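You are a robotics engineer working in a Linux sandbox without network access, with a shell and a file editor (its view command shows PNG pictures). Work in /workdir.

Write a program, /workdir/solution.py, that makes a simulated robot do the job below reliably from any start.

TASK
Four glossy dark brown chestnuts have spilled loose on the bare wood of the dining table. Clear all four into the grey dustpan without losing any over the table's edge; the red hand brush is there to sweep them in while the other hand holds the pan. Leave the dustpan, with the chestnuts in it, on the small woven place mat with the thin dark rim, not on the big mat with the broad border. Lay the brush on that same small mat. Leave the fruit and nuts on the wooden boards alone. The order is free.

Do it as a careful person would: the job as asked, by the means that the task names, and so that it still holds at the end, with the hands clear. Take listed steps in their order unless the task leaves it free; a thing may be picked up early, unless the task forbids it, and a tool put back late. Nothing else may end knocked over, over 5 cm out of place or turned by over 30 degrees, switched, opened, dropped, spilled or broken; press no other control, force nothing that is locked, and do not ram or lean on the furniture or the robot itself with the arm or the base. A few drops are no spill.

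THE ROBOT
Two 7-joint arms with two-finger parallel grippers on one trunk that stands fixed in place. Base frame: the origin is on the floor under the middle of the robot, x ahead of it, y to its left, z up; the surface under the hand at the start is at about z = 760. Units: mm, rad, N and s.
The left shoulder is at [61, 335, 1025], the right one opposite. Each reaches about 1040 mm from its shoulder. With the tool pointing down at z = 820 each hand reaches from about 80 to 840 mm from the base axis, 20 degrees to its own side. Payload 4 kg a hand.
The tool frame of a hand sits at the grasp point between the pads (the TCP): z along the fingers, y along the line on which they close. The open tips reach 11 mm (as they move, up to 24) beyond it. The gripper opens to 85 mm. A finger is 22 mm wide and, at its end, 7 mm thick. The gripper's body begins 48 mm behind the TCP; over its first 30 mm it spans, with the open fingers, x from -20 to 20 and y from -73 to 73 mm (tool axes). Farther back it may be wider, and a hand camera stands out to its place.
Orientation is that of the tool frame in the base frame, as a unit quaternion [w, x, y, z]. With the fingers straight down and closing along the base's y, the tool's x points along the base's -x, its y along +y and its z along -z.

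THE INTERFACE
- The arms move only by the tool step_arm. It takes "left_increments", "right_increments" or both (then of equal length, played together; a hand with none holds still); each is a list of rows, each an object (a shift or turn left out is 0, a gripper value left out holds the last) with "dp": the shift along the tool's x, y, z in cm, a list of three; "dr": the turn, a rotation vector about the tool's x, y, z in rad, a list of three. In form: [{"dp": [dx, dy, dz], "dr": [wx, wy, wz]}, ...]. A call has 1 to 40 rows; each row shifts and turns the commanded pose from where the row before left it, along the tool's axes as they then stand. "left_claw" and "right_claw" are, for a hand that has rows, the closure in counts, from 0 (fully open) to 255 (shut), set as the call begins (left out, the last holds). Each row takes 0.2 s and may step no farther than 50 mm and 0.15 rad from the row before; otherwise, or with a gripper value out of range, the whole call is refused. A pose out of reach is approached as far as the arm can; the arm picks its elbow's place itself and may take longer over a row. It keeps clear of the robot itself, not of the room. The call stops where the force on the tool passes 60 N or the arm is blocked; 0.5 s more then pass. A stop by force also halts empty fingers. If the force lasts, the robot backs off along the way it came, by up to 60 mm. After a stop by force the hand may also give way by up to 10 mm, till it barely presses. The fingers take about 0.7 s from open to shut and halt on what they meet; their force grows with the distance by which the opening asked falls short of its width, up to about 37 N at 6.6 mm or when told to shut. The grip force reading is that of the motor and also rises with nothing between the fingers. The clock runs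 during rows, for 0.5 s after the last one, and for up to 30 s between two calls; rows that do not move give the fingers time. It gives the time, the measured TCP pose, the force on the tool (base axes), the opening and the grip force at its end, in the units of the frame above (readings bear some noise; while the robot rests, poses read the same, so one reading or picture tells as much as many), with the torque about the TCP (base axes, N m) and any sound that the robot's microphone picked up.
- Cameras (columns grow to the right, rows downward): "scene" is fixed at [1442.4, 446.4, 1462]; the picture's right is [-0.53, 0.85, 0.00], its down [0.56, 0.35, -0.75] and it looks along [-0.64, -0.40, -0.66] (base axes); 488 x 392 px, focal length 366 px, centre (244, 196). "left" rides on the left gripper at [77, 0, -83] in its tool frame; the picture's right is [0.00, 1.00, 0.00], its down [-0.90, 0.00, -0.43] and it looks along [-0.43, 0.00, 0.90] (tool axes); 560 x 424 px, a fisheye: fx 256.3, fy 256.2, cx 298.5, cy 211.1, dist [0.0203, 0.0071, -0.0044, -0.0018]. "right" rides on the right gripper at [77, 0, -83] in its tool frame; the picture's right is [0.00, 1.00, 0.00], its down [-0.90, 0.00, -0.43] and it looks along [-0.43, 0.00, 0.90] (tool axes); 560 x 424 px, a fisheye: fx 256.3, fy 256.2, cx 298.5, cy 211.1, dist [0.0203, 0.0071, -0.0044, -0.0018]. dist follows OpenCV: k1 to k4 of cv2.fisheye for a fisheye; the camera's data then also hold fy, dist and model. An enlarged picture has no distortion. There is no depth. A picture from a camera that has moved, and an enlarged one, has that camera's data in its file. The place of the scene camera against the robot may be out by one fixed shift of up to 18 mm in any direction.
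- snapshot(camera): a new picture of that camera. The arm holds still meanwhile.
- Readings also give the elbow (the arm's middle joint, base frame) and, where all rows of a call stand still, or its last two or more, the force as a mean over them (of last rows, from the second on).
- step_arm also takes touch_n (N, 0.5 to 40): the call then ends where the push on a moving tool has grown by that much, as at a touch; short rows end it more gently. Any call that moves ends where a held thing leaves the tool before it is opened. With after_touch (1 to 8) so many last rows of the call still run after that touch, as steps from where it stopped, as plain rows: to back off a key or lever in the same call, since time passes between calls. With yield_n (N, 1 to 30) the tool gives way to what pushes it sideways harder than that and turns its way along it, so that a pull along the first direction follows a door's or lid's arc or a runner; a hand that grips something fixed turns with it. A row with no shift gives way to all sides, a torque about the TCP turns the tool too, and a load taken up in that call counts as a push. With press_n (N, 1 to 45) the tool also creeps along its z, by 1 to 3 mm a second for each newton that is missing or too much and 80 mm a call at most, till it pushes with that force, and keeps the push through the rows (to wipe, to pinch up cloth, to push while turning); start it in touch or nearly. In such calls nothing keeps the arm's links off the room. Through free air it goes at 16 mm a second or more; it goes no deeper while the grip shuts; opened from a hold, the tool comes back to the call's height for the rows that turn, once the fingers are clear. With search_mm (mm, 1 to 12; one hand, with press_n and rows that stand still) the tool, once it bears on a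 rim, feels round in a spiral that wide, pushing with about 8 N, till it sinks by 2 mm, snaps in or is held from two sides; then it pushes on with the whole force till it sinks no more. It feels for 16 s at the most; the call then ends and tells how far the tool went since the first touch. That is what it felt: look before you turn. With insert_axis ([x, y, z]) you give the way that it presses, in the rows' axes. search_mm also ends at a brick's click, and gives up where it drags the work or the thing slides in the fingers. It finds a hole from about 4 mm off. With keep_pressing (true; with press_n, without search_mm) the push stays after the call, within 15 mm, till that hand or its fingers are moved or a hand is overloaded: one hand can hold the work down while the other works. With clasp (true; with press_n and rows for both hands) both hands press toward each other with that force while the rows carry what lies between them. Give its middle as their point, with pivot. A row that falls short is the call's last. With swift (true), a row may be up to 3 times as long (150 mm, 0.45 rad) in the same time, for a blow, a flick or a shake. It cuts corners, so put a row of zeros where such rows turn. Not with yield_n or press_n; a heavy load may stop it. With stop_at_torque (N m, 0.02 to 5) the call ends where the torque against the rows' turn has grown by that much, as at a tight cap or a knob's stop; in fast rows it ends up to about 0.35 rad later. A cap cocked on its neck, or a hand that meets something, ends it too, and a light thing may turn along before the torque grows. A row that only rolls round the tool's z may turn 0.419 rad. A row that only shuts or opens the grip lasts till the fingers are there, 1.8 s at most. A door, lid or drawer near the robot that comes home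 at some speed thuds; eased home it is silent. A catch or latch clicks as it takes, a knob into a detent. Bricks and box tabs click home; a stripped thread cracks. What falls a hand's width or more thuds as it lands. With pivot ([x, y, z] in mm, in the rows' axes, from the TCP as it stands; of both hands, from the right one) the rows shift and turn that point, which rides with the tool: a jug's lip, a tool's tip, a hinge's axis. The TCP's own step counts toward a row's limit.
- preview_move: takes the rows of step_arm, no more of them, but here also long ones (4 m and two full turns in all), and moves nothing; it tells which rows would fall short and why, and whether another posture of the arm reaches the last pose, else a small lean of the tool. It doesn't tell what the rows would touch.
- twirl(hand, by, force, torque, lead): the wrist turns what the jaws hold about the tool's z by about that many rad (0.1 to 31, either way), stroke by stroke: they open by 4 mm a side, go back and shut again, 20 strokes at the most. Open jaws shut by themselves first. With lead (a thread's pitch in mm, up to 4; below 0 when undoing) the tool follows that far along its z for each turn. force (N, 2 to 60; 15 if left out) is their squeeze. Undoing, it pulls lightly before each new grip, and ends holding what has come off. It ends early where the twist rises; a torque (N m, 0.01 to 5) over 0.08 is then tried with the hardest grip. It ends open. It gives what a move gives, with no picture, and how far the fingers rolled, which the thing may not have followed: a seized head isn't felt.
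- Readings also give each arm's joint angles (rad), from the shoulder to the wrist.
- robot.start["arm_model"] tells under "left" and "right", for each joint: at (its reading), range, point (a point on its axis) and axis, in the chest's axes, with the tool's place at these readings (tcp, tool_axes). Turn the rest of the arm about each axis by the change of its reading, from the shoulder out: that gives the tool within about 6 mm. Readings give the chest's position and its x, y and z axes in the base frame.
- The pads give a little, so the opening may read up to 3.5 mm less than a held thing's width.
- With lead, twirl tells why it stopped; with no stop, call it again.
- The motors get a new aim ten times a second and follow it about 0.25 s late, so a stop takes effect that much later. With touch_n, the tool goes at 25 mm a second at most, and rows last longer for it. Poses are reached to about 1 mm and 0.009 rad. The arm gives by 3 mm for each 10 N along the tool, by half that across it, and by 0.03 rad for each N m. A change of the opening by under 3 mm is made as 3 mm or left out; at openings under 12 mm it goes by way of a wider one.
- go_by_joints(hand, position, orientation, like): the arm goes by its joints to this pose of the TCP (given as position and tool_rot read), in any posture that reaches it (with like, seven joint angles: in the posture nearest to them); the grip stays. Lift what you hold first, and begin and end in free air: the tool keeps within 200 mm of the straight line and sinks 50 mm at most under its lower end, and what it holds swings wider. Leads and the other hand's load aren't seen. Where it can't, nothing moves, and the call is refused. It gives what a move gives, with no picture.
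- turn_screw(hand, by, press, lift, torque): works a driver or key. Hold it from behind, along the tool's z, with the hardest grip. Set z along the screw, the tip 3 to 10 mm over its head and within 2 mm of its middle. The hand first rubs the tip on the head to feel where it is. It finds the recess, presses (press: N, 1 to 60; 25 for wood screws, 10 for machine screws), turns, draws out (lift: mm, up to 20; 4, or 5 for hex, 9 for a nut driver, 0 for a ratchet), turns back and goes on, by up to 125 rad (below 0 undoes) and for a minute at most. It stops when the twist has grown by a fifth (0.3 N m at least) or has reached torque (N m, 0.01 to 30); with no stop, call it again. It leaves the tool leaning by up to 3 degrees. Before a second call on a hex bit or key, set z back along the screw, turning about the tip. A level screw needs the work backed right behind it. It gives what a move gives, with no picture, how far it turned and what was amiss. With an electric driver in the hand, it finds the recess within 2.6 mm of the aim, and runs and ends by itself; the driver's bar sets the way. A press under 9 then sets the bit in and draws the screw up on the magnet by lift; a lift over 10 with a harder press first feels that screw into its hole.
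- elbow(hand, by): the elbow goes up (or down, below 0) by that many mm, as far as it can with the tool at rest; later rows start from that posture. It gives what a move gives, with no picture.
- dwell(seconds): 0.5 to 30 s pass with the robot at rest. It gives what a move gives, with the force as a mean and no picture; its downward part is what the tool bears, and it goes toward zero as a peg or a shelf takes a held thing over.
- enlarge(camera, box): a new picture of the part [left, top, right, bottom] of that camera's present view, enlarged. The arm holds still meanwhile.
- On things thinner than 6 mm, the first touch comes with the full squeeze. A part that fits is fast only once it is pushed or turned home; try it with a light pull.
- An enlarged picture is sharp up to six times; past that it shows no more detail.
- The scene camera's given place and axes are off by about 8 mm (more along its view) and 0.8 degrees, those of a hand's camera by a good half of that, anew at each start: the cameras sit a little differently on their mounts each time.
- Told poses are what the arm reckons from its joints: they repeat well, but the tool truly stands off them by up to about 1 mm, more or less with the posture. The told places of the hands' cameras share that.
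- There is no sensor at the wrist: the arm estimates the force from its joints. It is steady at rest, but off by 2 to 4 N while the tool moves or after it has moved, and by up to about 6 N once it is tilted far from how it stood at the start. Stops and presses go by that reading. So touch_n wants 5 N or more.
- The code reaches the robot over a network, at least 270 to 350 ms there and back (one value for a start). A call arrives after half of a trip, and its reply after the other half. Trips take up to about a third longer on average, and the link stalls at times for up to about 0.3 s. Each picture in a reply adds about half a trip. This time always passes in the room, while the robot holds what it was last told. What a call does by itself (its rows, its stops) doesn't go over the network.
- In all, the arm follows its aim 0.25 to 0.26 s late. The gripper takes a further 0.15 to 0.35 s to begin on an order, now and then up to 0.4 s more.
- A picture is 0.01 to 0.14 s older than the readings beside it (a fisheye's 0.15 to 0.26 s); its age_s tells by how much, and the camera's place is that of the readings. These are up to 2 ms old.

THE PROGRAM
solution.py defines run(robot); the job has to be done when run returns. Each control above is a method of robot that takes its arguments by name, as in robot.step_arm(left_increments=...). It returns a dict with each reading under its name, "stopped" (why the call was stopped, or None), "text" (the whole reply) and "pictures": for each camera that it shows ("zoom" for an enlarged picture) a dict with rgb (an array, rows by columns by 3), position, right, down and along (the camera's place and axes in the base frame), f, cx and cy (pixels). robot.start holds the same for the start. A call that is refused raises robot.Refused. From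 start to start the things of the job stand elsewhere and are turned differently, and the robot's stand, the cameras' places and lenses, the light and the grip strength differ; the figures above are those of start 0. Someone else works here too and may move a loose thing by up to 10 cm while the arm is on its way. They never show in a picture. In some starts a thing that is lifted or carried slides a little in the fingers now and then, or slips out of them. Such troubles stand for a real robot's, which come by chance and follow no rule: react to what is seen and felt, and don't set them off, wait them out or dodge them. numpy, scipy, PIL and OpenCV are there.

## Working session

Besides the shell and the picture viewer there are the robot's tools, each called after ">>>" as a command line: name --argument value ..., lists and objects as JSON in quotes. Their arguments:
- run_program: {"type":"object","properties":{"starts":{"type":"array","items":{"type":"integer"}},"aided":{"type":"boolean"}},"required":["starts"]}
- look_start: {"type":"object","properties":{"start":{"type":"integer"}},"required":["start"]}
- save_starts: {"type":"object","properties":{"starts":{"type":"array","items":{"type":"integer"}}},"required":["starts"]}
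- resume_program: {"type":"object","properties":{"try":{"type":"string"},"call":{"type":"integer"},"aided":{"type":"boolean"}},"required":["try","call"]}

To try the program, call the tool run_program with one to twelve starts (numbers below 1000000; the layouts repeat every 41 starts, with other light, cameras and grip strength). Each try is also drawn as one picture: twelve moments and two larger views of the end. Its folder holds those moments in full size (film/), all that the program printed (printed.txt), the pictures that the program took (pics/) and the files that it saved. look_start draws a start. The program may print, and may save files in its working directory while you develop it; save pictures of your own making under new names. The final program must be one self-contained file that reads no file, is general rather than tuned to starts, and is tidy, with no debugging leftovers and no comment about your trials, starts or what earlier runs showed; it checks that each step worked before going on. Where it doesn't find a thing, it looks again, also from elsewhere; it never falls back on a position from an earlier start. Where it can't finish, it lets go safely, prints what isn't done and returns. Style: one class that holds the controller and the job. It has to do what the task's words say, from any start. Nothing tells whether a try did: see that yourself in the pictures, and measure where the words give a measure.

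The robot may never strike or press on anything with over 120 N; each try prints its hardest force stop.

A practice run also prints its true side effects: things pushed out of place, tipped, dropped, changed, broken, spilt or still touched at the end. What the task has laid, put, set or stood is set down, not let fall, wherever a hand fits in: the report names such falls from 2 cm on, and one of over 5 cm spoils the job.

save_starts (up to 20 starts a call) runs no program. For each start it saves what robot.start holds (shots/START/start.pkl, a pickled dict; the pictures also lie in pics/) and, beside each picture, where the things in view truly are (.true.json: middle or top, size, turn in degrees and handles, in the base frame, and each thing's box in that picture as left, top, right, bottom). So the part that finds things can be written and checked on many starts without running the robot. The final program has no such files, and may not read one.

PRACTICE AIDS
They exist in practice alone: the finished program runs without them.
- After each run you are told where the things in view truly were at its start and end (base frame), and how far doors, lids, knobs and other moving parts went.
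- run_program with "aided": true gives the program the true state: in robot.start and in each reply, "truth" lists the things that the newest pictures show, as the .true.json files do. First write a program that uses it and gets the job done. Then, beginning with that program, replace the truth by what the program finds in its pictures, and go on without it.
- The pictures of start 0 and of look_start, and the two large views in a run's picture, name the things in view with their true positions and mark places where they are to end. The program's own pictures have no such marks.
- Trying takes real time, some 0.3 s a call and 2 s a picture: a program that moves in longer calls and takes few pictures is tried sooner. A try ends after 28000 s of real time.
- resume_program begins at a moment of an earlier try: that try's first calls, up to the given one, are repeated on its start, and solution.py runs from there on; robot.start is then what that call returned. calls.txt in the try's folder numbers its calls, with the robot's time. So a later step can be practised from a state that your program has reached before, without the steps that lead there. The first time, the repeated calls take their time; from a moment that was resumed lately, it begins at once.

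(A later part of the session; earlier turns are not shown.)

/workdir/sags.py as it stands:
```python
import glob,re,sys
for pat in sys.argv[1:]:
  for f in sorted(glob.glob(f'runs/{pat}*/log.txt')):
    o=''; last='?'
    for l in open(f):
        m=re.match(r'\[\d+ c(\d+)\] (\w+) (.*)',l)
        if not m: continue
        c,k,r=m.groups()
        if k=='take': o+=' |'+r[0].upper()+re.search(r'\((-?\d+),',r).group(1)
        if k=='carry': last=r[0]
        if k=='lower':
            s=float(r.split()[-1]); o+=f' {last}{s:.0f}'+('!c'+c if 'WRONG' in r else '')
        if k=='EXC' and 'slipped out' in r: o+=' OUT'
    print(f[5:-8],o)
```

>>> run_program --starts '[20538,20519,20522,20524,20518,20537,20501,20512]'

```text
start 20538: the program ran to its end; ended at 584 s after 291 calls; force stops 0; side effects: none; picture: runs/047_start20538/film.png
truly, at the start (base frame, mm): chestnut middle [616.0, -129.0, 769.0], turned -168.0 degrees; dustpan top [900.0, -210.0, 765.0], turned 180.0 degrees; chestnut middle [516.0, -170.0, 770.0], turned 126.0 degrees; chestnut middle [648.0, -471.0, 769.0], turned 28.0 degrees; chestnut middle [512.0, -418.0, 769.0], turned 16.0 degrees; dustpan middle [938.0, -210.0, 792.0], turned 180.0 degrees; bamboo place mat middle [810.0, 230.0, 762.0], turned 90.0 degrees; hand brush middle [798.0, -21.0, 799.0], turned 177.0 degrees
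truly, at the end (base frame, mm): chestnut middle [917.0, 179.0, 776.0], turned -67.0 degrees; dustpan top [912.0, 207.0, 768.0], turned 0.0 degrees; chestnut middle [946.0, 169.0, 777.0], turned -67.0 degrees; chestnut middle [888.0, 177.0, 776.0], turned 76.0 degrees; chestnut middle [952.0, 204.0, 777.0], turned 65.0 degrees; dustpan middle [874.0, 207.0, 795.0], turned 0.0 degrees; bamboo place mat middle [810.0, 229.0, 762.0], turned 90.0 degrees; hand brush middle [622.0, 214.0, 802.0], turned 90.0 degrees; tealight block middle [662.0, 685.0, 785.0], turned -57.0 degrees
truly, parts that move: torch spark button slides from 0 (shut) to 4 (open) mm: -0 at the start, -0 to -0 on the way, -0 at the end; torch gas valve turns from 0 (shut) to 90 (open) degrees: 0 at the start, 0 to 0 on the way, 0 at the end
Done: the pan with the chestnuts and the brush are on the small mat.

start 20519: the program ran to its end; ended at 660 s after 356 calls; force stops 0; side effects: none; picture: runs/047_start20519/film.png
truly, at the start (base frame, mm): chestnut middle [439.0, -320.0, 769.0], turned -126.0 degrees; dustpan top [760.0, -765.0, 765.0], turned 120.0 degrees; chestnut middle [516.0, -329.0, 770.0], turned 37.0 degrees; chestnut middle [263.0, -507.0, 769.0], turned -143.0 degrees; chestnut middle [348.0, -683.0, 769.0], turned -22.0 degrees; dustpan middle [779.0, -798.0, 792.0], turned 120.0 degrees; bamboo place mat middle [877.0, -268.0, 762.0], turned 45.0 degrees; hand brush middle [541.0, -516.0, 799.0], turned -165.0 degrees; torch spark button middle [315.0, -855.0, 908.0], slid to -0.0 (shut 0.0, open 4.0); torch gas valve middle [336.0, -874.0, 887.0], turned to 0.0 degrees (shut 0.0, open 90.0); cook's torch middle [302.0, -883.0, 832.0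], turned -25.0 degrees
truly, at the end (base frame, mm): chestnut middle [934.0, -236.0, 777.0], turned -116.0 degrees; dustpan top [886.0, -227.0, 768.0], turned -45.0 degrees; chestnut middle [905.0, -269.0, 777.0], turned 71.0 degrees; chestnut middle [876.0, -269.0, 777.0], turned -60.0 degrees; chestnut middle [904.0, -236.0, 777.0], turned 21.0 degrees; dustpan middle [860.0, -200.0, 795.0], turned -45.0 degrees; bamboo place mat middle [880.0, -265.0, 762.0], turned 46.0 degrees; hand brush middle [833.0, -414.0, 802.0], turned -45.0 degrees; torch spark button middle [315.0, -855.0, 908.0], slid to -0.0 (shut 0.0, open 4.0); torch gas valve middle [336.0, -874.0, 887.0], turned to 0.0 degrees (shut 0.0, open 90.0); cook's torch middle [302.0, -883.0, 832.0], turned -25.0 degrees
truly, parts that move: torch spark button slides from 0 (shut) to 4 (open) mm: -0 at the start, -0 to -0 on the way, -0 at the end; torch gas valve turns from 0 (shut) to 90 (open) degrees: 0 at the start, 0 to 0 on the way, 0 at the end; nut cracker lever turns from 0 (shut) to 90 (open) degrees: 0 at the start, 0 to 0 on the way, 0 at the end
Done: the pan with the chestnuts and the brush are on the small mat.

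start 20522: the program ran to its end; ended at 1246 s after 586 calls; force stops 0; side effects: none; picture: runs/047_start20522/film.png
truly, at the start (base frame, mm): chestnut middle [544.0, 323.0, 769.0], turned 144.0 degrees; dustpan top [774.0, 676.0, 765.0], turned -144.0 degrees; chestnut middle [431.0, 397.0, 770.0], turned 60.0 degrees; chestnut middle [764.0, 146.0, 769.0], turned -176.0 degrees; chestnut middle [710.0, 317.0, 769.0], turned -103.0 degrees; dustpan middle [805.0, 699.0, 792.0], turned -144.0 degrees; bamboo place mat middle [410.0, 806.0, 762.0], turned 135.0 degrees; hand brush middle [420.0, 508.0, 799.0], turned 48.0 degrees
truly, at the end (base frame, mm): chestnut middle [530.0, 864.0, 777.0], turned -113.0 degrees; dustpan top [503.0, 874.0, 768.0], turned 46.0 degrees; chestnut middle [523.0, 896.0, 777.0], turned 2.0 degrees; chestnut middle [515.0, 837.0, 776.0], turned -61.0 degrees; chestnut middle [491.0, 820.0, 776.0], turned -22.0 degrees; dustpan middle [477.0, 847.0, 795.0], turned 46.0 degrees; bamboo place mat middle [410.0, 806.0, 762.0], turned 135.0 degrees; hand brush middle [290.0, 669.0, 802.0], turned -60.0 degrees
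truly, parts that move: torch spark button slides from 0 (shut) to 4 (open) mm: -0 at the start, -0 to -0 on the way, -0 at the end; torch gas valve turns from 0 (shut) to 90 (open) degrees: 0 at the start, 0 to 0 on the way, 0 at the end
Looking again, as the left hand didn't get there: None.
Looking again, as a chestnut isn't where it was.
Done: the pan with the chestnuts and the brush are on the small mat.

start 20524: the program ran to its end; ended at 1007 s after 508 calls; force stops 0; side effects: none; picture: runs/047_start20524/film.png
truly, at the start (base frame, mm): chestnut middle [416.0, -382.0, 769.0], turned -125.0 degrees; dustpan top [662.0, -861.0, 765.0], turned 125.0 degrees; chestnut middle [384.0, -578.0, 770.0], turned -166.0 degrees; chestnut middle [239.0, -571.0, 769.0], turned -127.0 degrees; chestnut middle [473.0, -476.0, 769.0], turned -72.0 degrees; dustpan middle [684.0, -892.0, 792.0], turned 125.0 degrees; bamboo place mat middle [806.0, -339.0, 762.0], turned 45.0 degrees; hand brush middle [576.0, -452.0, 799.0], turned 131.0 degrees
truly, at the end (base frame, mm): chestnut middle [813.0, -444.0, 777.0], turned 144.0 degrees; dustpan top [813.0, -382.0, 768.0], turned -45.0 degrees; chestnut middle [780.0, -437.0, 777.0], turned 137.0 degrees; chestnut middle [841.0, -416.0, 777.0], turned -54.0 degrees; chestnut middle [791.0, -466.0, 777.0], turned -11.0 degrees; dustpan middle [786.0, -355.0, 795.0], turned -45.0 degrees; bamboo place mat middle [807.0, -339.0, 762.0], turned 45.0 degrees; hand brush middle [652.0, -177.0, 802.0], turned 46.0 degrees; torch spark button middle [244.0, -926.0, 908.0], slid to -0.0 (shut 0.0, open 4.0); torch gas valve middle [265.0, -945.0, 887.0], turned to 0.0 degrees (shut 0.0,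 open 90.0); cook's torch middle [231.0, -954.0, 832.0], turned -25.0 degrees
truly, parts that move: torch spark button slides from 0 (shut) to 4 (open) mm: -0 at the start, -0 to -0 on the way, -0 at the end; torch gas valve turns from 0 (shut) to 90 (open) degrees: 0 at the start, 0 to 0 on the way, 0 at the end
Looking again, as the brush has slid in the fingers or is on something.
Looking again, as the pan has slid in the fingers or is on something.
Done: the pan with the chestnuts and the brush are on the small mat.

start 20518: the program ran to its end; ended at 544 s after 269 calls; force stops 0; side effects: none; picture: runs/047_start20518/film.png
truly, at the start (base frame, mm): chestnut middle [675.0, -149.0, 769.0], turned 153.0 degrees; dustpan top [942.0, -246.0, 765.0], turned -179.0 degrees; chestnut middle [513.0, -245.0, 770.0], turned 46.0 degrees; chestnut middle [530.0, -116.0, 769.0], turned -92.0 degrees; chestnut middle [584.0, -267.0, 769.0], turned 118.0 degrees; dustpan middle [980.0, -245.0, 792.0], turned -179.0 degrees; bamboo place mat middle [810.0, 230.0, 762.0], turned 90.0 degrees; hand brush middle [672.0, 1.0, 799.0], turned -172.0 degrees
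truly, at the end (base frame, mm): chestnut middle [929.0, 236.0, 777.0], turned -119.0 degrees; dustpan top [908.0, 227.0, 768.0], turned 0.0 degrees; chestnut middle [923.0, 167.0, 777.0], turned -114.0 degrees; chestnut middle [950.0, 184.0, 777.0], turned 21.0 degrees; chestnut middle [946.0, 213.0, 777.0], turned -152.0 degrees; dustpan middle [870.0, 227.0, 795.0], turned 0.0 degrees; bamboo place mat middle [810.0, 230.0, 762.0], turned 90.0 degrees; hand brush middle [627.0, 208.0, 802.0], turned 90.0 degrees; tealight block middle [662.0, 685.0, 785.0], turned -57.0 degrees
truly, parts that move: torch gas valve turns from 0 (shut) to 90 (open) degrees: 0 at the start, 0 to 0 on the way, 0 at the end; torch spark button slides from 0 (shut) to 4 (open) mm: -0 at the start, -0 to -0 on the way, -0 at the end
Looking again, as a chestnut isn't where it was.
Done: the pan with the chestnuts and the brush are on the small mat.

start 20537: the program ran to its end; ended at 841 s after 389 calls; force stops 0; side effects: none; picture: runs/047_start20537/film.png
truly, at the start (base frame, mm): chestnut middle [552.0, -122.0, 769.0], turned -52.0 degrees; dustpan top [962.0, -211.0, 765.0], turned 164.0 degrees; chestnut middle [720.0, -138.0, 770.0], turned 5.0 degrees; chestnut middle [715.0, -398.0, 769.0], turned 44.0 degrees; chestnut middle [570.0, -198.0, 769.0], turned -175.0 degrees; dustpan middle [999.0, -222.0, 792.0], turned 164.0 degrees; bamboo place mat middle [810.0, 230.0, 762.0], turned 90.0 degrees; hand brush middle [792.0, 22.0, 799.0], turned -179.0 degrees; torch spark button middle [827.0, -582.0, 908.0], slid to -0.0 (shut 0.0, open 4.0); torch gas valve middle [855.0, -581.0, 887.0], turned to 0.0 degrees (shut 0.0, open 90.0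); cook's torch middle [838.0, -612.0, 832.0], turned 20.0 degrees
truly, at the end (base frame, mm): chestnut middle [552.0, -122.0, 769.0], turned -52.0 degrees; dustpan top [588.0, -537.0, 765.0], turned 46.0 degrees; chestnut middle [720.0, -138.0, 770.0], turned 5.0 degrees; chestnut middle [611.0, -504.0, 773.0], turned 24.0 degrees; chestnut middle [570.0, -198.0, 769.0], turned -175.0 degrees; dustpan middle [561.0, -565.0, 792.0], turned 46.0 degrees; bamboo place mat middle [810.0, 230.0, 762.0], turned 90.0 degrees; hand brush middle [678.0, -362.0, 799.0], turned -45.0 degrees; torch spark button middle [827.0, -582.0, 908.0], slid to -0.0 (shut 0.0, open 4.0); torch gas valve middle [855.0, -581.0, 887.0], turned to 0.0 degrees (shut 0.0, open 90.0); cook's torch middle [838.0, -612.0, 832.0], turned 20.0 degrees
truly, parts that move: torch spark button slides from 0 (shut) to 4 (open) mm: -0 at the start, -0 to -0 on the way, -0 at the end; torch gas valve turns from 0 (shut) to 90 (open) degrees: 0 at the start, 0 to 0 on the way, 0 at the end
Looking again, as the brush has slid in the fingers or is on something.
Looking again, as the brush has shifted in the fingers.
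Looking again, as the brush has shifted in the fingers.
Looking again, as the brush has shifted in the fingers.
Looking again, as the brush has shifted in the fingers.
Looking again, as the brush has shifted in the fingers.
Looking again, as the brush has shifted in the fingers.
Looking again, as the brush has shifted in the fingers.
Not done: the pan isn't on the small mat; the brush isn't on the small mat; 3 of the chestnuts not in the pan.

start 20501: the program ran to its end; ended at 480 s after 232 calls; force stops 0; side effects: none; picture: runs/047_start20501/film.png
truly, at the start (base frame, mm): chestnut middle [600.0, -79.0, 769.0], turned 177.0 degrees; dustpan top [958.0, -211.0, 765.0], turned -171.0 degrees; chestnut middle [697.0, -284.0, 770.0], turned -85.0 degrees; chestnut middle [761.0, -72.0, 769.0], turned -90.0 degrees; chestnut middle [639.0, -375.0, 769.0], turned -8.0 degrees; dustpan middle [995.0, -205.0, 792.0], turned -171.0 degrees; bamboo place mat middle [860.0, 280.0, 762.0], turned 90.0 degrees; hand brush middle [776.0, 30.0, 799.0], turned -167.0 degrees
truly, at the end (base frame, mm): chestnut middle [966.0, 226.0, 776.0], turned -48.0 degrees; dustpan top [959.0, 261.0, 768.0], turned 0.0 degrees; chestnut middle [989.0, 289.0, 777.0], turned 6.0 degrees; chestnut middle [987.0, 258.0, 777.0], turned 1.0 degrees; chestnut middle [999.0, 228.0, 777.0], turned 72.0 degrees; dustpan middle [921.0, 261.0, 795.0], turned 0.0 degrees; bamboo place mat middle [860.0, 280.0, 762.0], turned 90.0 degrees; hand brush middle [662.0, 239.0, 802.0], turned 75.0 degrees; tealight block middle [712.0, 735.0, 785.0], turned -57.0 degrees
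truly, parts that move: torch spark button slides from 0 (shut) to 4 (open) mm: -0 at the start, -0 to -0 on the way, -0 at the end; torch gas valve turns from 0 (shut) to 90 (open) degrees: 0 at the start, 0 to 0 on the way, 0 at the end
Done: the pan with the chestnuts and the brush are on the small mat.

start 20512: the program ran to its end; ended at 462 s after 253 calls; force stops 0; side effects: none; picture: runs/047_start20512/film.png
truly, at the start (base frame, mm): chestnut middle [714.0, -305.0, 769.0], turned -32.0 degrees; dustpan top [900.0, -210.0, 765.0], turned 180.0 degrees; chestnut middle [571.0, -397.0, 770.0], turned 36.0 degrees; chestnut middle [616.0, -140.0, 769.0], turned 170.0 degrees; chestnut middle [809.0, -486.0, 769.0], turned -121.0 degrees; dustpan middle [938.0, -210.0, 792.0], turned 180.0 degrees; bamboo place mat middle [810.0, 230.0, 762.0], turned 90.0 degrees; hand brush middle [640.0, 5.0, 799.0], turned 3.0 degrees; torch spark button middle [827.0, -582.0, 908.0], slid to -0.0 (shut 0.0, open 4.0); torch gas valve middle [855.0, -581.0, 887.0], turned to 0.0 degrees (shut 0.0, open 90.0); cook's torch middle [838.0, -612.0, 832.0], turned 20.0 degrees
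truly, at the end (base frame, mm): chestnut middle [951.0, 197.0, 777.0], turned 22.0 degrees; dustpan top [918.0, 194.0, 768.0], turned 0.0 degrees; chestnut middle [952.0, 165.0, 777.0], turned 149.0 degrees; chestnut middle [921.0, 164.0, 777.0], turned -103.0 degrees; chestnut middle [960.0, 228.0, 777.0], turned -45.0 degrees; dustpan middle [880.0, 194.0, 795.0], turned 0.0 degrees; bamboo place mat middle [810.0, 230.0, 762.0], turned 90.0 degrees; hand brush middle [619.0, 217.0, 802.0], turned 75.0 degrees; tealight block middle [662.0, 685.0, 785.0], turned -57.0 degrees
truly, parts that move: torch spark button slides from 0 (shut) to 4 (open) mm: -0 at the start, -0 to -0 on the way, -0 at the end; torch gas valve turns from 0 (shut) to 90 (open) degrees: 0 at the start, 0 to 0 on the way, 0 at the end
Done: the pan with the chestnuts and the brush are on the small mat.
```

```bash
cd /workdir; cut -c1-200 runs/047_start20537/log.txt | grep -v "look_at" | awk -F'[[ ]' '$2>=150 && $2<=480' | head -60; grep -h MAT runs/047*/log.txt | sort | uniq -c | sort -k4 -n | tail -12; python3 sags.py 047
```

```text
[160 c72] carry brush (725,150,-150)(675,200,-90) j[ 0.6  1.1  0.6  0.8 -0.2  1.4 -1.8]
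[170 c76] lower WRONG sag 10.0
[170 c76] EXC in follow RuntimeError('the brush has slid in the fingers or is on something') | pan(560,-558,45) brush(676,200,-90) nuts (725,-135) (720,-398) (578,-198) (558,-120) (676,175) load 
[170 c76] let_go 
[186 c91] carry brush (625,200,-90)(625,250,-105)(700,300,-180) j[ 0.   0.7 -0.1  1.6  0.2  0.4 -0.2]
[192 c93] lower ok sag 9.3
[192 c93] release brush sag 9
[201 c97] release pan sag 1
[238 c119] survey pan(562,-564,46) brush(703,299,-180) nuts (575,-198) (558,-120) (722,-135) (720,-398) load  mat(814,229,0) edge(490,1,0)
[238 c119] follow pB.B
[250 c120] take pan:r(-85, 0)+0.75(562,-564,46)
[260 c124] glance ok  (720,-398) (575,-198) (722,-135) (558,-120) load 
[268 c128] glance ok  (575,-198) (720,-398) (722,-135) (558,-120) load 
[272 c131] carry pan (562,-564,46) j[-1.2  1.  -0.4  1.5 -0.6  0.9  2.1]
[276 c133] lower ok sag 0.3
[276 c133] take brush:l(30, 0)-0(703,299,-180)
[283 c137] glance ok  (558,-120) (575,-198) (722,-135) (720,-398) load 
[291 c141] glance ok  (558,-120) (575,-198) (722,-135) (720,-398) load 
[310 c158] carry brush (650,0,-90) j[ 0.6  1.1  0.3  0.7 -0.3  1.4 -2. ]
[320 c162] lower ok sag 6.3
[320 c162] release brush sag 6
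[328 c166] take brush:l(-54, 0)+0.7(651,-0,-90)
[343 c170] glance ok  (552,-122) (575,-198) (720,-138) (720,-398) load 
[352 c174] glance ok  (552,-122) (720,-138) (575,-198) (720,-398) load 
[359 c177] carry brush (650,-150,-75)(716,-320,-44) j[ 0.9  1.2  0.4  0.9 -0.7  0.5  0.4]
[364 c179] lower ok sag -0.7
[364 c181] glance ok  (715,-395) (575,-198) (552,-122) (720,-138) load 
[364 c181] stroke IN 1 cost 199 (716,-320,-44)->(587,-453,-44)
[380 c187] carry brush (677,-361,-44) j[ 1.   1.2  0.5  0.8 -0.6  0.5  0.2]
[380 c187] stroke sag -0.7
[380 c189] EXC in glance RuntimeError('the brush has shifted in the fingers') | pan(561,-564,46) brush(678,-361,-44) nuts (575,-198) (552,-122) (720,-138) load (67,8)
[380 c189] let_go 
[385 c191] lower ok sag -0.9
[385 c191] release brush sag -1
[393 c194] release pan sag 0
[429 c216] survey pan(566,-568,46) brush(680,-361,-44) nuts (575,-198) (722,-138) (558,-120) load (83,6) mat(814,229,0) edge(490,1,0)
[429 c216] follow Bp
[447 c217] take brush:l(-54, 0)+0.7(680,-361,-44)
[455 c221] glance ok  (575,-198) (722,-138) (558,-120) load (79,9)
[464 c225] EXC in glance RuntimeError('the brush has shifted in the fingers') | pan(566,-568,46) brush(679,-364,-45) nuts (575,-198) (722,-138) (558,-120) load (79,9)
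[464 c225] let_go 
[464 c225] release brush sag 0
047_start20501  |B30 b1 |P45 p1 |P-85 p1 |B30 b0 |B-49 b1 b1 p1 b1 p0 p2 b1
047_start20512  |B-49 b1 |P45 p0 |P-85 p1 b1 p0 b1 p0 p0 b1 b1 p0 p1 b1
047_start20518  |B-46 b2 |P20 p2 |P-85 |P-85 p1 |B-49 b-1 p1 b0 p0 b0 p1 b5
047_start20519  |B-49 b-1 |P20 p6 |P-85 p0 |B-49 b1 p0 b4 b4 p1 p6 b5 b4 b4 p6 b4 b3 p7 p7 b7
047_start20522  |B-49 b1 |B-54 b1 |P20 p0 |P-85 p0 b0 |B-105 b-0 |B-54 b-0 p0 p2 b-0 p2 b-1 p0 |P-85 p-0 |B-54 p11!c236 b11 p-0 |B-105 |P20 p-0 |B-54 b-1 |B-49 b3 b4 |P20 p1 |P-85 p-0 |B-49 b3 p-1 b3 p-0 |P-85 |B-49 b2 b2 p1 |P-85 p1
047_start20524  |B-49 b1 |P20 p-0 |P-85 p-1 |B-49 b-0 b1 p-1 b0 b9!c160 b4 |P-85 p17!c216 p17 |P-85 p2 |B-49 b-2 b1 b-0 b1 p4 b6 p4 b11 p4 b15
047_start20537  |P20 p2 |P-85 p1 |B30 b10!c76 b9 |P-85 p0 |B30 b6 |B-54 b-1 b-1 |B-54 |B-54 |B-54 |B-54 |B-54 |B-54
047_start20538  |B30 b0 |B-49 b0 |P45 p-0 |P-42 p0 |P-85 p1 p5 b0 b0 p4 b1 b4 p5 b5
```

```bash
cd /workdir && ls && wc -l src/*.py && cat build.sh && cat shlib.py
```

```text
build.sh
camlib.py
chk.py
cross.py
crossrep.py
dbg.py
devlib.py
ed.py
exp1.py
exp2.py
exp3.py
exp4.py
exp5.py
exp6.py
fitm.py
gl.py
heldfit.py
kin.py
lg.py
memtest.py
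mont.py
pics
pl2.py
pllib.py
runs
sags.py
scan_slide.py
shlib.py
shots
simjob.py
solution.py
src
src_v15
src_v27
src_v29
src_v40
src_v41
src_v42
src_v43
src_v44
start0
stats.py
surveys.py
sv2.py
svlib.py
svs.py
t.py
test_scene.py
test_survey.py
tmp
tools_layout.py
tools_montage.py
tools_truth.py
  150 src/a_head.py
  394 src/b_vision.py
  728 src/c_plan.py
  578 src/d_job.py
   86 src/z_debug.py
 1936 total
#!/bin/sh
cd /workdir; cat src/a_head.py src/b_vision.py src/c_plan.py src/d_job.py > solution.py
[ "$1" = final ] || cat src/z_debug.py >> solution.py
python3 -c "import ast;ast.parse(open('solution.py').read())" && wc -l solution.py
import sys,time,pickle,glob,os,gzip
from svlib import crop,draw,tr,montage,show,q2m
exec(''.join(open(f'src/{n}.py').read() for n in ('a_head','b_vision','c_plan','d_job')))
np.set_printoptions(precision=1,suppress=True,linewidth=200)
def shots(run):
    S=pickle.load(open(glob.glob(f'runs/{run}*/shots.pkl')[0],'rb'))
    for s in S: s['pic']['rgb']=cv2.imdecode(s['pic']['rgb'],1)
    return {s['call']:s for s in S}
def view_of(s):
    class R:
        start=s['reading']
        def snapshot(self,camera): return {'pictures':{camera:s['pic']}}
    return Sweeper(R()).view(s['hand'])
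def true(s,n): return [np.array([*t['centre'][:2],np.radians(t['yaw'])]) for t in s['truth'] if t['name']=={'pan':'dustpan','brush':'hand brush'}.get(n,n) and 'centre' in t]
def pics(S,calls,sc=0.8,cols=3):
    montage([S[c]['pic']['rgb'][...,::-1] for c in calls],cols,'tmp/m1.png',scale=sc,labels=[f"{c} {S[c]['hand']}" for c in calls])
def ps(p): return f"({p[0]:.0f},{p[1]:.0f},{np.degrees(wrap(p[2])):.0f})"
```

```bash
cd /workdir && cat src/d_job.py | head -520
```

```text
# ---------------------------------------------------------------- the job

TRAVEL = 1020.0        # height at which an empty hand goes from place to place
LOW = 8.0              # how far a carried thing is lifted
HIGH = 32.0            # and how far over chestnuts and beyond the table
STAGE = 60             # how far it goes over the mat between two looks
OPENING = 40.0         # how much wider than a grip the fingers open
PARKED = {"left": (1.1, 520), "right": (-1.1, 520)}
LOOKOUTS = [(0, 500), (-0.7, 520), (-0.85, 720), (-0.25, 720), (0.4, 720), (0.75, 520)]
MORE_LOOKOUTS = [(0.2, 420), (-0.45, 400), (-0.55, 740), (0.1, 740), (0.8, 720)]


def lookout(hand, azimuth, radius):
    """A pose from which the hand's camera looks straight down."""
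    return np.append(SHOULDER[hand][:2] + radius * heading(azimuth), 1120), upright(azimuth, 0.4)


def within_reach(hand, position, rotation):
    """The pose, shifted toward the shoulder or away from it as far as the arm needs."""
    outward = (position - WRIST * rotation[:, 2] - SHOULDER[hand]) * [1, 1, 0]
    shifts = np.arange(-200, 201, 5.0)
    spots = position + shifts[:, None] * outward / length(outward)
    slack = posture(hand, spots, rotation)[3]
    return spots[np.argmax(np.minimum(slack, 12) - 0.01 * np.abs(shifts))], rotation


def joints_near(hand, position, rotation):
    """Rough joint angles of the posture with the elbow up."""
    wrist, elbow, roll, _ = posture(hand, position, rotation)
    upper, fore = (elbow - SHOULDER[hand]) / UPPER_ARM, (wrist - elbow) / length(wrist - elbow)
    azimuth = np.arctan2(*(wrist - SHOULDER[hand])[1::-1])
    radial = np.append(heading(azimuth), 0)
    lean = [np.arctan2(link @ radial, link[2]) % (2 * np.pi) for link in (fore, rotation[:, 2])]
    lift = np.arctan2(upper @ radial, upper[2])
    sign = 1 if hand == "right" else -1
    return [sign * azimuth, lift, 0, lean[0] - lift, 0, lean[1] - lean[0], sign * roll]


class Sweeper:
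    """Moves the arms, keeps track of what lies on the table, and does the job."""

    def __init__(self, robot):
        self.robot = robot
        self.reading = robot.start
        self.scene = None
        self.things = {}
        self.snags, self.refused = [], []
        self.misses = np.zeros((0, 2))
        self.carries = self.searches = 0
        self.mat_home = None

    # ------------------------------------------------------------ arms

    def pose(self, hand):
        w, x, y, z = self.reading[hand + "_tool_rot"]
        return (np.array(self.reading[hand + "_position"], float),
                Rotation.from_quat([x, y, z, w]).as_matrix())

    def held_by(self, hand):
        return next((t for t in self.things.values() if t.grip and t.grip.hand == hand), None)

    def rows(self, hand, poses, step=45.0, swing=0.14):
        position, rotation = self.pose(hand)
        rows = []
        for spot, axes in poses:
            spin = Rotation.from_matrix(rotation.T @ axes).as_rotvec()
            count = int(max(length(spot - position) / step, length(spin) / swing)) + 1
            for _ in range(count):
                rows.append({"dp": ((spot - position) @ rotation / count / 10).tolist(),
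                             "dr": (spin / count).tolist()})
                rotation = rotation @ turn(spin / count)
            position = spot
        return rows

    def play(self, rows, **options):
        """Play rows for one hand or both; tells whether they were stopped."""
        count = max(map(len, rows.values())) + 1
        for first in range(0, count, 40):
            self.reading = self.robot.step_arm(**options, **{
                hand + "_increments": (own + [{}] * count)[first:min(first + 40, count)]
                for hand, own in rows.items()})
            self.follow_grips()
            if self.reading["stopped"]:
                return True
        return False

    def follow_grips(self):
        """Held things go with the hands, unless they have slipped out."""
        for name, thing in self.things.items():
            if thing.grip:
                grip, hand = thing.grip, thing.grip.hand
                position, rotation = self.pose(hand)
                yaw = np.arctan2(rotation[0, 1], -rotation[1, 1]) - grip.yaw
                thing.place = in_frame([*position[:2], yaw], *-grip.point[:2], 0)
                gap = self.reading[hand + "_finger_gap"]
                if gap < 0.35 * grip.width or self.reading[hand + "_gripper_force"] < 3:
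                    thing.grip = None
                    self.set_fingers(hand, gap + 12)
                    raise RuntimeError(f"the {name} slipped out of the fingers")

    def move(self, hand, poses, step=45.0, swing=0.14, **options):
        stopped = self.play({hand: self.rows(hand, poses, step, swing)}, **options)
        position, rotation = self.pose(hand)
        if stopped or length(position - poses[-1][0]) > 12 or np.trace(
                rotation.T @ poses[-1][1]) < 2.99:
            self.note_snag(hand, position, rotation)
            raise RuntimeError(f"the {hand} hand didn't get there: {self.reading['stopped']}")

    def note_snag(self, hand, position, rotation):
        """A pose at which a hand fails for the second time is kept out of later plans."""
        if any(other == hand and length(spot - position) < 40 for other, spot in self.snags):
            self.refused.append((hand, position, rotation))
        self.snags.append((hand, position))

    def check_reach(self, thing, poses):
        """Make sure that the arm can take a held thing through poses."""
        hand, poses = thing.grip.hand, poses[::-1][::len(poses) // 30 + 1][::-1]
        preview = self.robot.preview_move(**{hand + "_increments": self.rows(hand, poses, 1e4, 9)})
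        miss = re.search(r"fall short\D*(\d+)", preview["text"])
        if miss:
            self.note_snag(hand, *poses[min(int(miss.group(1)), len(poses)) - 1])
            raise RuntimeError(f"the {hand} arm can't take the {thing.grip.name} that way")

    def set_fingers(self, hand, gap):
        self.play({hand: [{}] * 4}, **{hand + "_claw": int(np.clip(3 * (85 - gap), 0, 255))})

    def rise(self, hand):
        position, rotation = self.pose(hand)
        if position[2] < TRAVEL - 20:
            self.play({hand: self.rows(hand, [
                within_reach(hand, position + [0, 0, 60], rotation),
                within_reach(hand, np.append(position[:2], TRAVEL), rotation)])})

    def go_by_joints(self, hand, position, rotation):
        x, y, z, w = Rotation.from_matrix(rotation).as_quat().tolist()
        self.reading = self.robot.go_by_joints(
            hand=hand, position=position.tolist(), orientation=[w, x, y, z],
            like=[float(angle) for angle in joints_near(hand, position, rotation)])

    def travel(self, hand, position, rotation):
        """Take an empty hand to a pose through the free air above all things."""
        self.rise(hand)
        above = within_reach(hand, np.append(position[:2], max(position[2], TRAVEL)), rotation)
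        try:
            self.go_by_joints(hand, *above)
        except self.robot.Refused:
            self.play({hand: self.rows(hand, [above])})
            self.go_by_joints(hand, *above)
        if length(self.pose(hand)[0] - position) > 12:
            self.move(hand, [within_reach(hand, position, rotation)])

    def make_room(self, hand):
        """Park the other hand at its side, unless it holds something."""
        other = HANDS[hand == "left"]
        parked = lookout(other, *PARKED[other])
        if not self.held_by(other) and length(self.pose(other)[0] - parked[0]) > 30:
            self.travel(other, *parked)

    # ------------------------------------------------------------ looking

    def view(self, hand):
        other = HANDS[hand == "left"]
        arm = arm_balls(other, *self.pose(other), self.reading[other + "_finger_gap"],
                        np.array(self.reading[other + "_elbow"], float))
        picture = self.robot.snapshot(camera=hand)["pictures"][hand]
        return make_view(picture, arm * [1, 1, 1, 1.35] + [0, 0, TABLE, 0],
                         (*self.pose(hand), self.reading[hand + "_finger_gap"]))

    def look_around(self, lookouts):
        for hand in HANDS:
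            self.rise(hand)
        for hand in HANDS[::-1] if self.pose("right")[0][1] > -150 else HANDS:
            self.travel(hand, *lookout(hand, *lookouts[0]))
        views = [self.view(hand) for hand in HANDS]
        for spot in lookouts[1:]:
            self.play({hand: self.rows(hand, [lookout(hand, *spot)]) for hand in HANDS})
            views += [self.view(hand) for hand in HANDS]
        return views

    def look_at(self, point):
        hand = min(HANDS, key=lambda hand: length(point - SHOULDER[hand][:2]))
        offset = point - SHOULDER[hand][:2]
        self.make_room(hand)
        self.travel(hand, *lookout(hand, np.arctan2(offset[1], offset[0]),
                                   np.clip(length(offset) - 20, 290, 740)))
        return self.view(hand)

    def look_closer(self, views, wanted, enough, cells):
        """Add views while so many wanted cells show with less than enough weight."""
        count = len(views)
        for _ in range(4):
            thin = wanted & (sum(view.weight[::4, ::4] for view in views) < enough)
            if thin.sum() < cells:
                break
            density = cv2.GaussianBlur(np.float32(thin), (0, 0), 10) * thin
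            point = COARSE_GRID.reshape(-1, 2)[density.argmax()]
            views.append(self.look_at(point))
            wanted = wanted & (length(COARSE_GRID - point) > 150)
        return len(views) > count

    def survey(self):
        """With empty hands, find the table's edge, the things and all that is in the way."""
        views = self.look_around(LOOKOUTS)
        x, y = np.moveaxis(COARSE_GRID, -1, 0)
        inland = to_local(find_edge(views), COARSE_GRID)[..., 0]
        within = (length(COARSE_GRID) < 1050) & (x > np.where(np.abs(y) < 450, 220, 120))
        self.look_closer(views, within & (inland > -180), 0.6, 100)
        for again in (True, False):
            mat, fits = find_mat(views), {name: find_thing(views, name) for name in OTHER}
            missing = [name for name, found in {"mat": mat, **fits}.items() if found is None]
            if not missing:
                self.things = {name: SimpleNamespace(look=fit.look, place=fit.place, grip=None,
                                                     load=np.zeros((0, 2)))
                               for name, fit in fits.items()}
                self.scene = SimpleNamespace(edge=find_edge(views), mat=mat, refused=self.refused,
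                                             nuts=np.zeros((0, 2)))
                self.mat_home = self.mat_home if self.carries else mat
                if self.count_chestnuts(views) or not again:
                    break
            if not again:
                raise RuntimeError("can't find the " + " or the ".join(missing))
            views += self.look_around(MORE_LOOKOUTS)
        heights, apart = self.heights(views), nearest(COARSE_GRID, self.scene.nuts)
        doubtful = within & (inland > -100) & (apart < np.where(heights > 0, 280, 20))
        if self.look_closer(views, doubtful, 1.5, 3):
            self.count_chestnuts(views)
            heights = self.heights(views)
        self.scene.field = obstacle_field(heights)

    def heights(self, views):
        known = [(thing.look, thing.place) for thing in self.things.values()]
        known += [("chestnut", (*nut, 0)) for nut in self.scene.nuts] + [("mat", self.scene.mat)]
        return find_heights(views, self.scene.edge, known)

    def count_chestnuts(self, views, trust=0.0):
        """Bring the chestnuts up to date; tells whether all are accounted for.

        Known ones rank higher by trust, and are kept where the views don't show their spots.
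        """
        scene, pan, brush = self.scene, self.things["pan"], self.things["brush"]
        found, score, support = find_chestnuts(views, scene.edge, pan.place, brush)
        found = found[(length(found[:, None, :2] - self.misses) < 15).sum(1) < 2]
        known = np.concatenate([scene.nuts, to_base(pan.place, pan.load)])
        apart = length(found[:, None, :2] - known)
        rows, columns = np.nonzero(apart == apart.min(0, initial=30))
        old, gap = np.isin(np.arange(len(found)), rows), nearest(found, known)
        found[:, 2] += np.where(in_pan(pan.place, found), 0.23,
                                0.08 * (gap < 30) - trust / 2 * ramp(gap, 40, 160))
        vague = sample(support, known[columns]) < 0.45
        found[rows[vague], :2] = known[columns[vague]]
        found = (found + np.outer(old, [0, 0, trust]))[found[:, 2] > 0.48]

        unclear = (support < 0.2 + 0.05 * self.searches) | (cv2.dilate(score, disc(3)) > 0.25)
        hidden = known[sample(unclear, known) & (nearest(known, found) > 25)]
        found = np.concatenate([found, np.insert(hidden, 2, 0.48 + trust / 2, 1)])
        found = found[np.argsort(-found[:, 2])]
        inside, best = in_pan(pan.place, found), np.arange(len(found)) < CHESTNUTS
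        plain = found[:, 2] > np.where(on_table(scene, found) > 40, 0.7, 0.85)
        scene.nuts = found[~inside & (best | plain), :2]
        pan.load = to_local(pan.place, found[inside & best])
        return len(found) >= CHESTNUTS

    def glance(self, **names):
        """Look at things, each by the hand that is over it; tells whether all is where it was."""
        views, same = [self.view(hand) for hand in names.values()], True
        for name, view in zip(names, views):
            thing = self.things[name]
            fit = refine([view], thing.look, thing.place)
            if thing.grip:
                shifted = name == "pan" and way_between(fit.place, thing.place) > 25
                if thing.grip.work and (shifted or fit.quality < 0.6):
                    raise RuntimeError(f"the {name} has shifted in the fingers")
                continue
            if fit.quality < 0.6 or way_between(fit.place, thing.place) > 25:
                fit, same = find_thing(views, name), False
            if fit is None or fit.look == UPTURNED:
                raise RuntimeError(f"the {name} isn't as it was")
            thing.look, thing.place = fit.look, fit.place
        before = self.scene.nuts
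        known = len(before) + len(self.things["pan"].load)
        if not self.count_chestnuts(views, 0.4) and known >= CHESTNUTS:
            self.searches += 1
            self.scene.nuts = np.concatenate([self.scene.nuts, before])
            raise RuntimeError("a chestnut isn't where it was")
        return same and (nearest(self.scene.nuts, before) < 25).all()

    # ------------------------------------------------------------ handling

    def ground(self, thing, places):
        """The height of what a thing would stand on at places."""
        sole = to_base(places, BODIES[thing.look].sole)
        return MAT_HEIGHT * (on_mat(self.scene, sole).max(-1) > 0)

    def held_pose(self, thing, place, lift, pitch=0.0):
        """The hand's pose for a thing lifted that far off the table, its front raised by pitch."""
        position, rotation = tool_pose(thing.grip, place, thing.sag + lift)
        return position, turn(np.append(-pitch * heading(place[2] + np.pi / 2), 0)) @ rotation

    def take(self, grip):
        """Grip a thing; tells whether it was still where the plan had it."""
        thing, hand = self.things[grip.name], grip.hand
        position, rotation = tool_pose(grip, thing.place)
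        try:
            self.travel(hand, position - 110 * rotation[:, 2] + [0, 0, 50], rotation)
        except self.robot.Refused:
            self.note_snag(hand, position, rotation)
            raise
        self.set_fingers(hand, grip.width + OPENING)
        if not self.glance(**{grip.name: hand}):
            return False
        position, rotation = tool_pose(grip, thing.place, self.ground(thing, thing.place))
        self.move(hand, [within_reach(hand, position + [0, 0, 55], rotation)])
        self.move(hand, [(position, rotation)], 5, touch_n=8)
        self.set_fingers(hand, 0)
        if not 0.5 * grip.width < self.reading[hand + "_finger_gap"] < grip.width + 6:
            self.set_fingers(hand, grip.width + OPENING)
            self.note_snag(hand, position, rotation)
            raise RuntimeError(f"the fingers missed the {grip.name}")
        thing.grip, thing.sag, thing.down = changed(grip), 0.0, True
        self.follow_grips()
        return self.glance(**{grip.name: hand})

    def sight_mat(self):
        return sight_mat(self.robot.snapshot(camera="scene")["pictures"]["scene"], self.scene.mat)

    def carry(self, thing, path):
        """Carry a thing along a path, just off the table but well over the chestnuts.

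        One that slides down in the fingers could push the mat along. So it keeps rising as it
        passes onto the mat, and goes on from there in stages while the mat is watched.
        """
        hand, body = thing.grip.hand, BODIES[thing.look]
        step, pitch = (12, 0.035) if len(thing.load) else (18, 0.01)
        places = trace(np.concatenate([[thing.place], path[1:]]), step)
        inside = on_mat(self.scene, to_base(places, body.sole))
        lifts = LOW + (HIGH - LOW) * np.max([
            ndimage.maximum_filter1d(nut_gap(self.scene, thing.look, places) < 10, 5),
            ramp(on_table(self.scene, to_base(places, body.middle))[:, 0], 10, -20),
            0.85 * np.sqrt(ramp(inside, -25, 15).mean(-1))], 0)
        poses = [self.held_pose(thing, place, lift, pitch) for place, lift in zip(places, lifts)]
        self.check_reach(thing, poses)
        over = np.flatnonzero(inside.max(-1) > 0)
        before = self.sight_mat() if len(over) else None
        thing.down = False
        self.move(hand, poses[:1], 8)
        self.carries += 1
        for stage in np.split(np.arange(len(poses)), over[STAGE // step:-1:STAGE // step]):
            self.move(hand, [poses[number] for number in stage])
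            now = before and self.sight_mat()
            if before and mat_moved(before, now):
                self.scene.mat = self.scene.mat + now.place - before.place
                thing.sag += lifts[stage[-1]] - MAT_HEIGHT
                raise RuntimeError(f"the {thing.grip.name} has slid down and pushes the mat")

    def lower(self, thing):
        """Lower a thing till it is borne; tells whether that was at the height expected.

        The hand is on its way down before it feels, or the joints' friction would pass for a
        touch. After an early touch it feels again from higher up, as bristles that drag are bent.
        """
        hand, ground, expected = thing.grip.hand, self.ground(thing, thing.place), thing.sag
        pitch = -0.02 * (thing.look == "pan")
        position, rotation = self.held_pose(thing, thing.place, ground - expected, pitch)
        for lift in (0, 22):
            top = np.append(position[:2], self.pose(hand)[0][2] + lift)
            self.move(hand, [(top, rotation), (top - [0, 0, 3], rotation)], 8, 0.03)
            thing.down = self.play(
                {hand: self.rows(hand, [(position - [0, 0, 9], rotation)], 2)}, touch_n=6)
            thing.sag = max(self.pose(hand)[0][2] - position[2], -2)
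            if thing.sag < expected + 4:
                break
        return thing.down and thing.sag < expected + DROOP

    def set_down(self, thing):
        """Stand a held thing on the table. Where that feels wrong, a chestnut may lie under it."""
        if nut_gap(self.scene, thing.look, thing.place) < -3:
            raise RuntimeError(f"a chestnut lies where the {thing.grip.name} was to stand")
        if not self.lower(thing):
            self.note_snag(thing.grip.hand, *self.pose(thing.grip.hand))
            suspect = to_base(thing.place, BODIES[thing.look].middle)
            self.scene.nuts = np.concatenate([self.scene.nuts, suspect])
            raise RuntimeError(f"the {thing.grip.name} has slid in the fingers or is on something")

    def release(self, thing):
        """Press a drooped thing flat, and let it settle between the loosened fingers."""
        hand, width = thing.grip.hand, thing.grip.width
        if thing.sag > 4:
            position, rotation = self.pose(hand)
            flat = position - [0, 0, thing.sag - 1]
            self.play({hand: self.rows(hand, [(flat, rotation)], 2)}, touch_n=12)
        thing.grip = None
        for slack in (6, OPENING):
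            self.set_fingers(hand, width + slack)
        self.rise(hand)

    def follow(self, legs):
        """Go through the legs of a plan; tells whether the plan held to its end."""
        for leg in legs:
            thing = self.things[leg.grip.name]
            self.make_room(leg.grip.hand)
            if not thing.grip and not self.take(leg.grip):
                return False
            if way_between(trace(leg.path), thing.place).max() > 5:
                self.carry(thing, leg.path)
            if not thing.down and (leg.leave or thing.look == "pan"
                                   or footing(self.scene, thing.look, thing.place) > 0):
                self.set_down(thing)
            if leg.leave:
                self.release(thing)
        return True

    # ------------------------------------------------------------ sweeping

    def stroke(self, way, taken):
        """Push the chestnuts along with the bristles just off the table, then draw back."""
        brush, pan = self.things["brush"], self.things["pan"]
        hand, face = brush.grip.hand, BODIES[brush.look].face
        places = line(brush.place, way.stroke[-1], 5.0)
        inside = PAN_LIP + face - to_local(pan.place, places)[:, 0] if way.inside else -100
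        lifts = 3 + np.maximum(ndimage.maximum_filter1d(self.ground(brush, places), 7),
                               ramp(inside, -25, 5) * (4 + self.ground(pan, pan.place)))
        poses = [self.held_pose(brush, place, lift) for place, lift in zip(places, lifts)]
        self.check_reach(brush, poses)
        brush.down = False
        self.move(hand, poses[:1], 6)
        self.move(hand, poses, touch_n=15)
        nuts, self.scene.nuts = self.scene.nuts[taken], self.scene.nuts[~taken]
        nuts += way.direction * ((brush.place[:2] - nuts) @ way.direction + face + 13)[:, None]
        if way.inside:
            pan.load = np.concatenate([pan.load, to_local(pan.place, nuts)])
            self.carry(brush, plan_draw_out(self.scene, self.things)[0].path)
        else:
            self.carry(brush, places[[-1, -7]])
            self.scene.nuts = np.concatenate([self.scene.nuts, nuts])

    def sweep(self):
        """Plan and make one stroke; tells whether there was a way to do so."""
        if not self.follow(plan_draw_out(self.scene, self.things)):
            return True
        plan = (plan_sweep(self.scene, self.things)
                or plan_sweep(changed(self.scene, field=self.scene.field + 15), self.things))
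        if plan is None:
            return False
        way, legs = plan
        aims = self.scene.nuts[way.taken]
        if not self.follow(legs) or not self.glance(pan=way.pan_grip.hand, brush=way.grip.hand):
            return True
        if (nearest(aims, self.scene.nuts) > 18).any():
            return True
        self.stroke(way, nearest(self.scene.nuts, aims) <= 18)
        self.glance(pan=way.pan_grip.hand, brush=way.grip.hand)
        missed = self.scene.nuts[nearest(self.scene.nuts, aims) < 12]
        if len(missed):
            self.misses = np.concatenate([self.misses, missed])
            raise RuntimeError("the brush didn't move what looks like a chestnut")
        return True

    def let_go(self):
        """Set down whatever the hands hold, where it can stand, and lift them clear."""
        for thing in reversed(self.things.values()):
            for _ in range(4):
                with contextlib.suppress(RuntimeError, self.robot.Refused):
                    if thing.grip:
                        self.find_rest(thing)
                        self.release(thing)
            with contextlib.suppress(RuntimeError, self.robot.Refused):
                if thing.grip and footing(self.scene, thing.look, thing.place) > -20:
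                    self.lower(thing)
                    self.release(thing)
        for hand in HANDS:
            if not self.held_by(hand):
                self.rise(hand)

    def find_rest(self, thing):
        """Stand a held thing where it can be left."""
        if thing.grip.name == "brush":
            for leg in plan_draw_out(self.scene, self.things):
                self.carry(thing, leg.path)
        legs = plan_rest(self.scene, self.things, thing.grip.name)
        if legs is None:
            raise RuntimeError(f"there is no room for the {thing.grip.name}")
        for leg in legs:
            self.carry(thing, leg.path)
        if not thing.down:
            self.set_down(thing)

    def mat_shifted(self):
        """Whether the mat has been pushed out of its place since the work began."""
        return length(self.scene.mat[:2] - self.mat_home[:2]) > 35

    def drag_mat(self, grip, path):
        """Put the mat back, with all that lies on it, by the tips of the shut fingers."""
        hand, (position, rotation) = grip.hand, tool_pose(grip, path[0])
        self.make_room(hand)
        self.travel(hand, position + [0, 0, 150], rotation)
        self.set_fingers(hand, 0)
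        self.move(hand, [(position + [0, 0, 70], rotation)])
        self.move(hand, [(position + [0, 0, 8], rotation)], 5, touch_n=8)
        if self.play({hand: self.rows(hand, [(position - [0, 0, 15], rotation)], 2)}, touch_n=6):
            lift = self.pose(hand)[0][2] - position[2]
            rows = self.rows(hand, [tool_pose(grip, place, lift) for place in path])
            self.play({hand: [{}] * 10 + rows}, press_n=35)
        self.rise(hand)
        self.set_fingers(hand, OPENING)

    def topple_brush(self):
        """Roll the upturned brush onto its side, where it can be gripped and can sweep."""
        plan = plan_topple(self.scene, self.things)
        if plan is None:
            raise RuntimeError("there is no room to turn the brush over")
        hand, poses = plan
        position, rotation = poses[0]
        self.make_room(hand)
        self.travel(hand, position + [0, 0, 150], rotation)
        self.set_fingers(hand, 70)
        self.move(hand, [within_reach(hand, position + [0, 0, 60], rotation)])
        self.move(hand, poses[:1], 5, touch_n=8)
        self.set_fingers(hand, 22)
```

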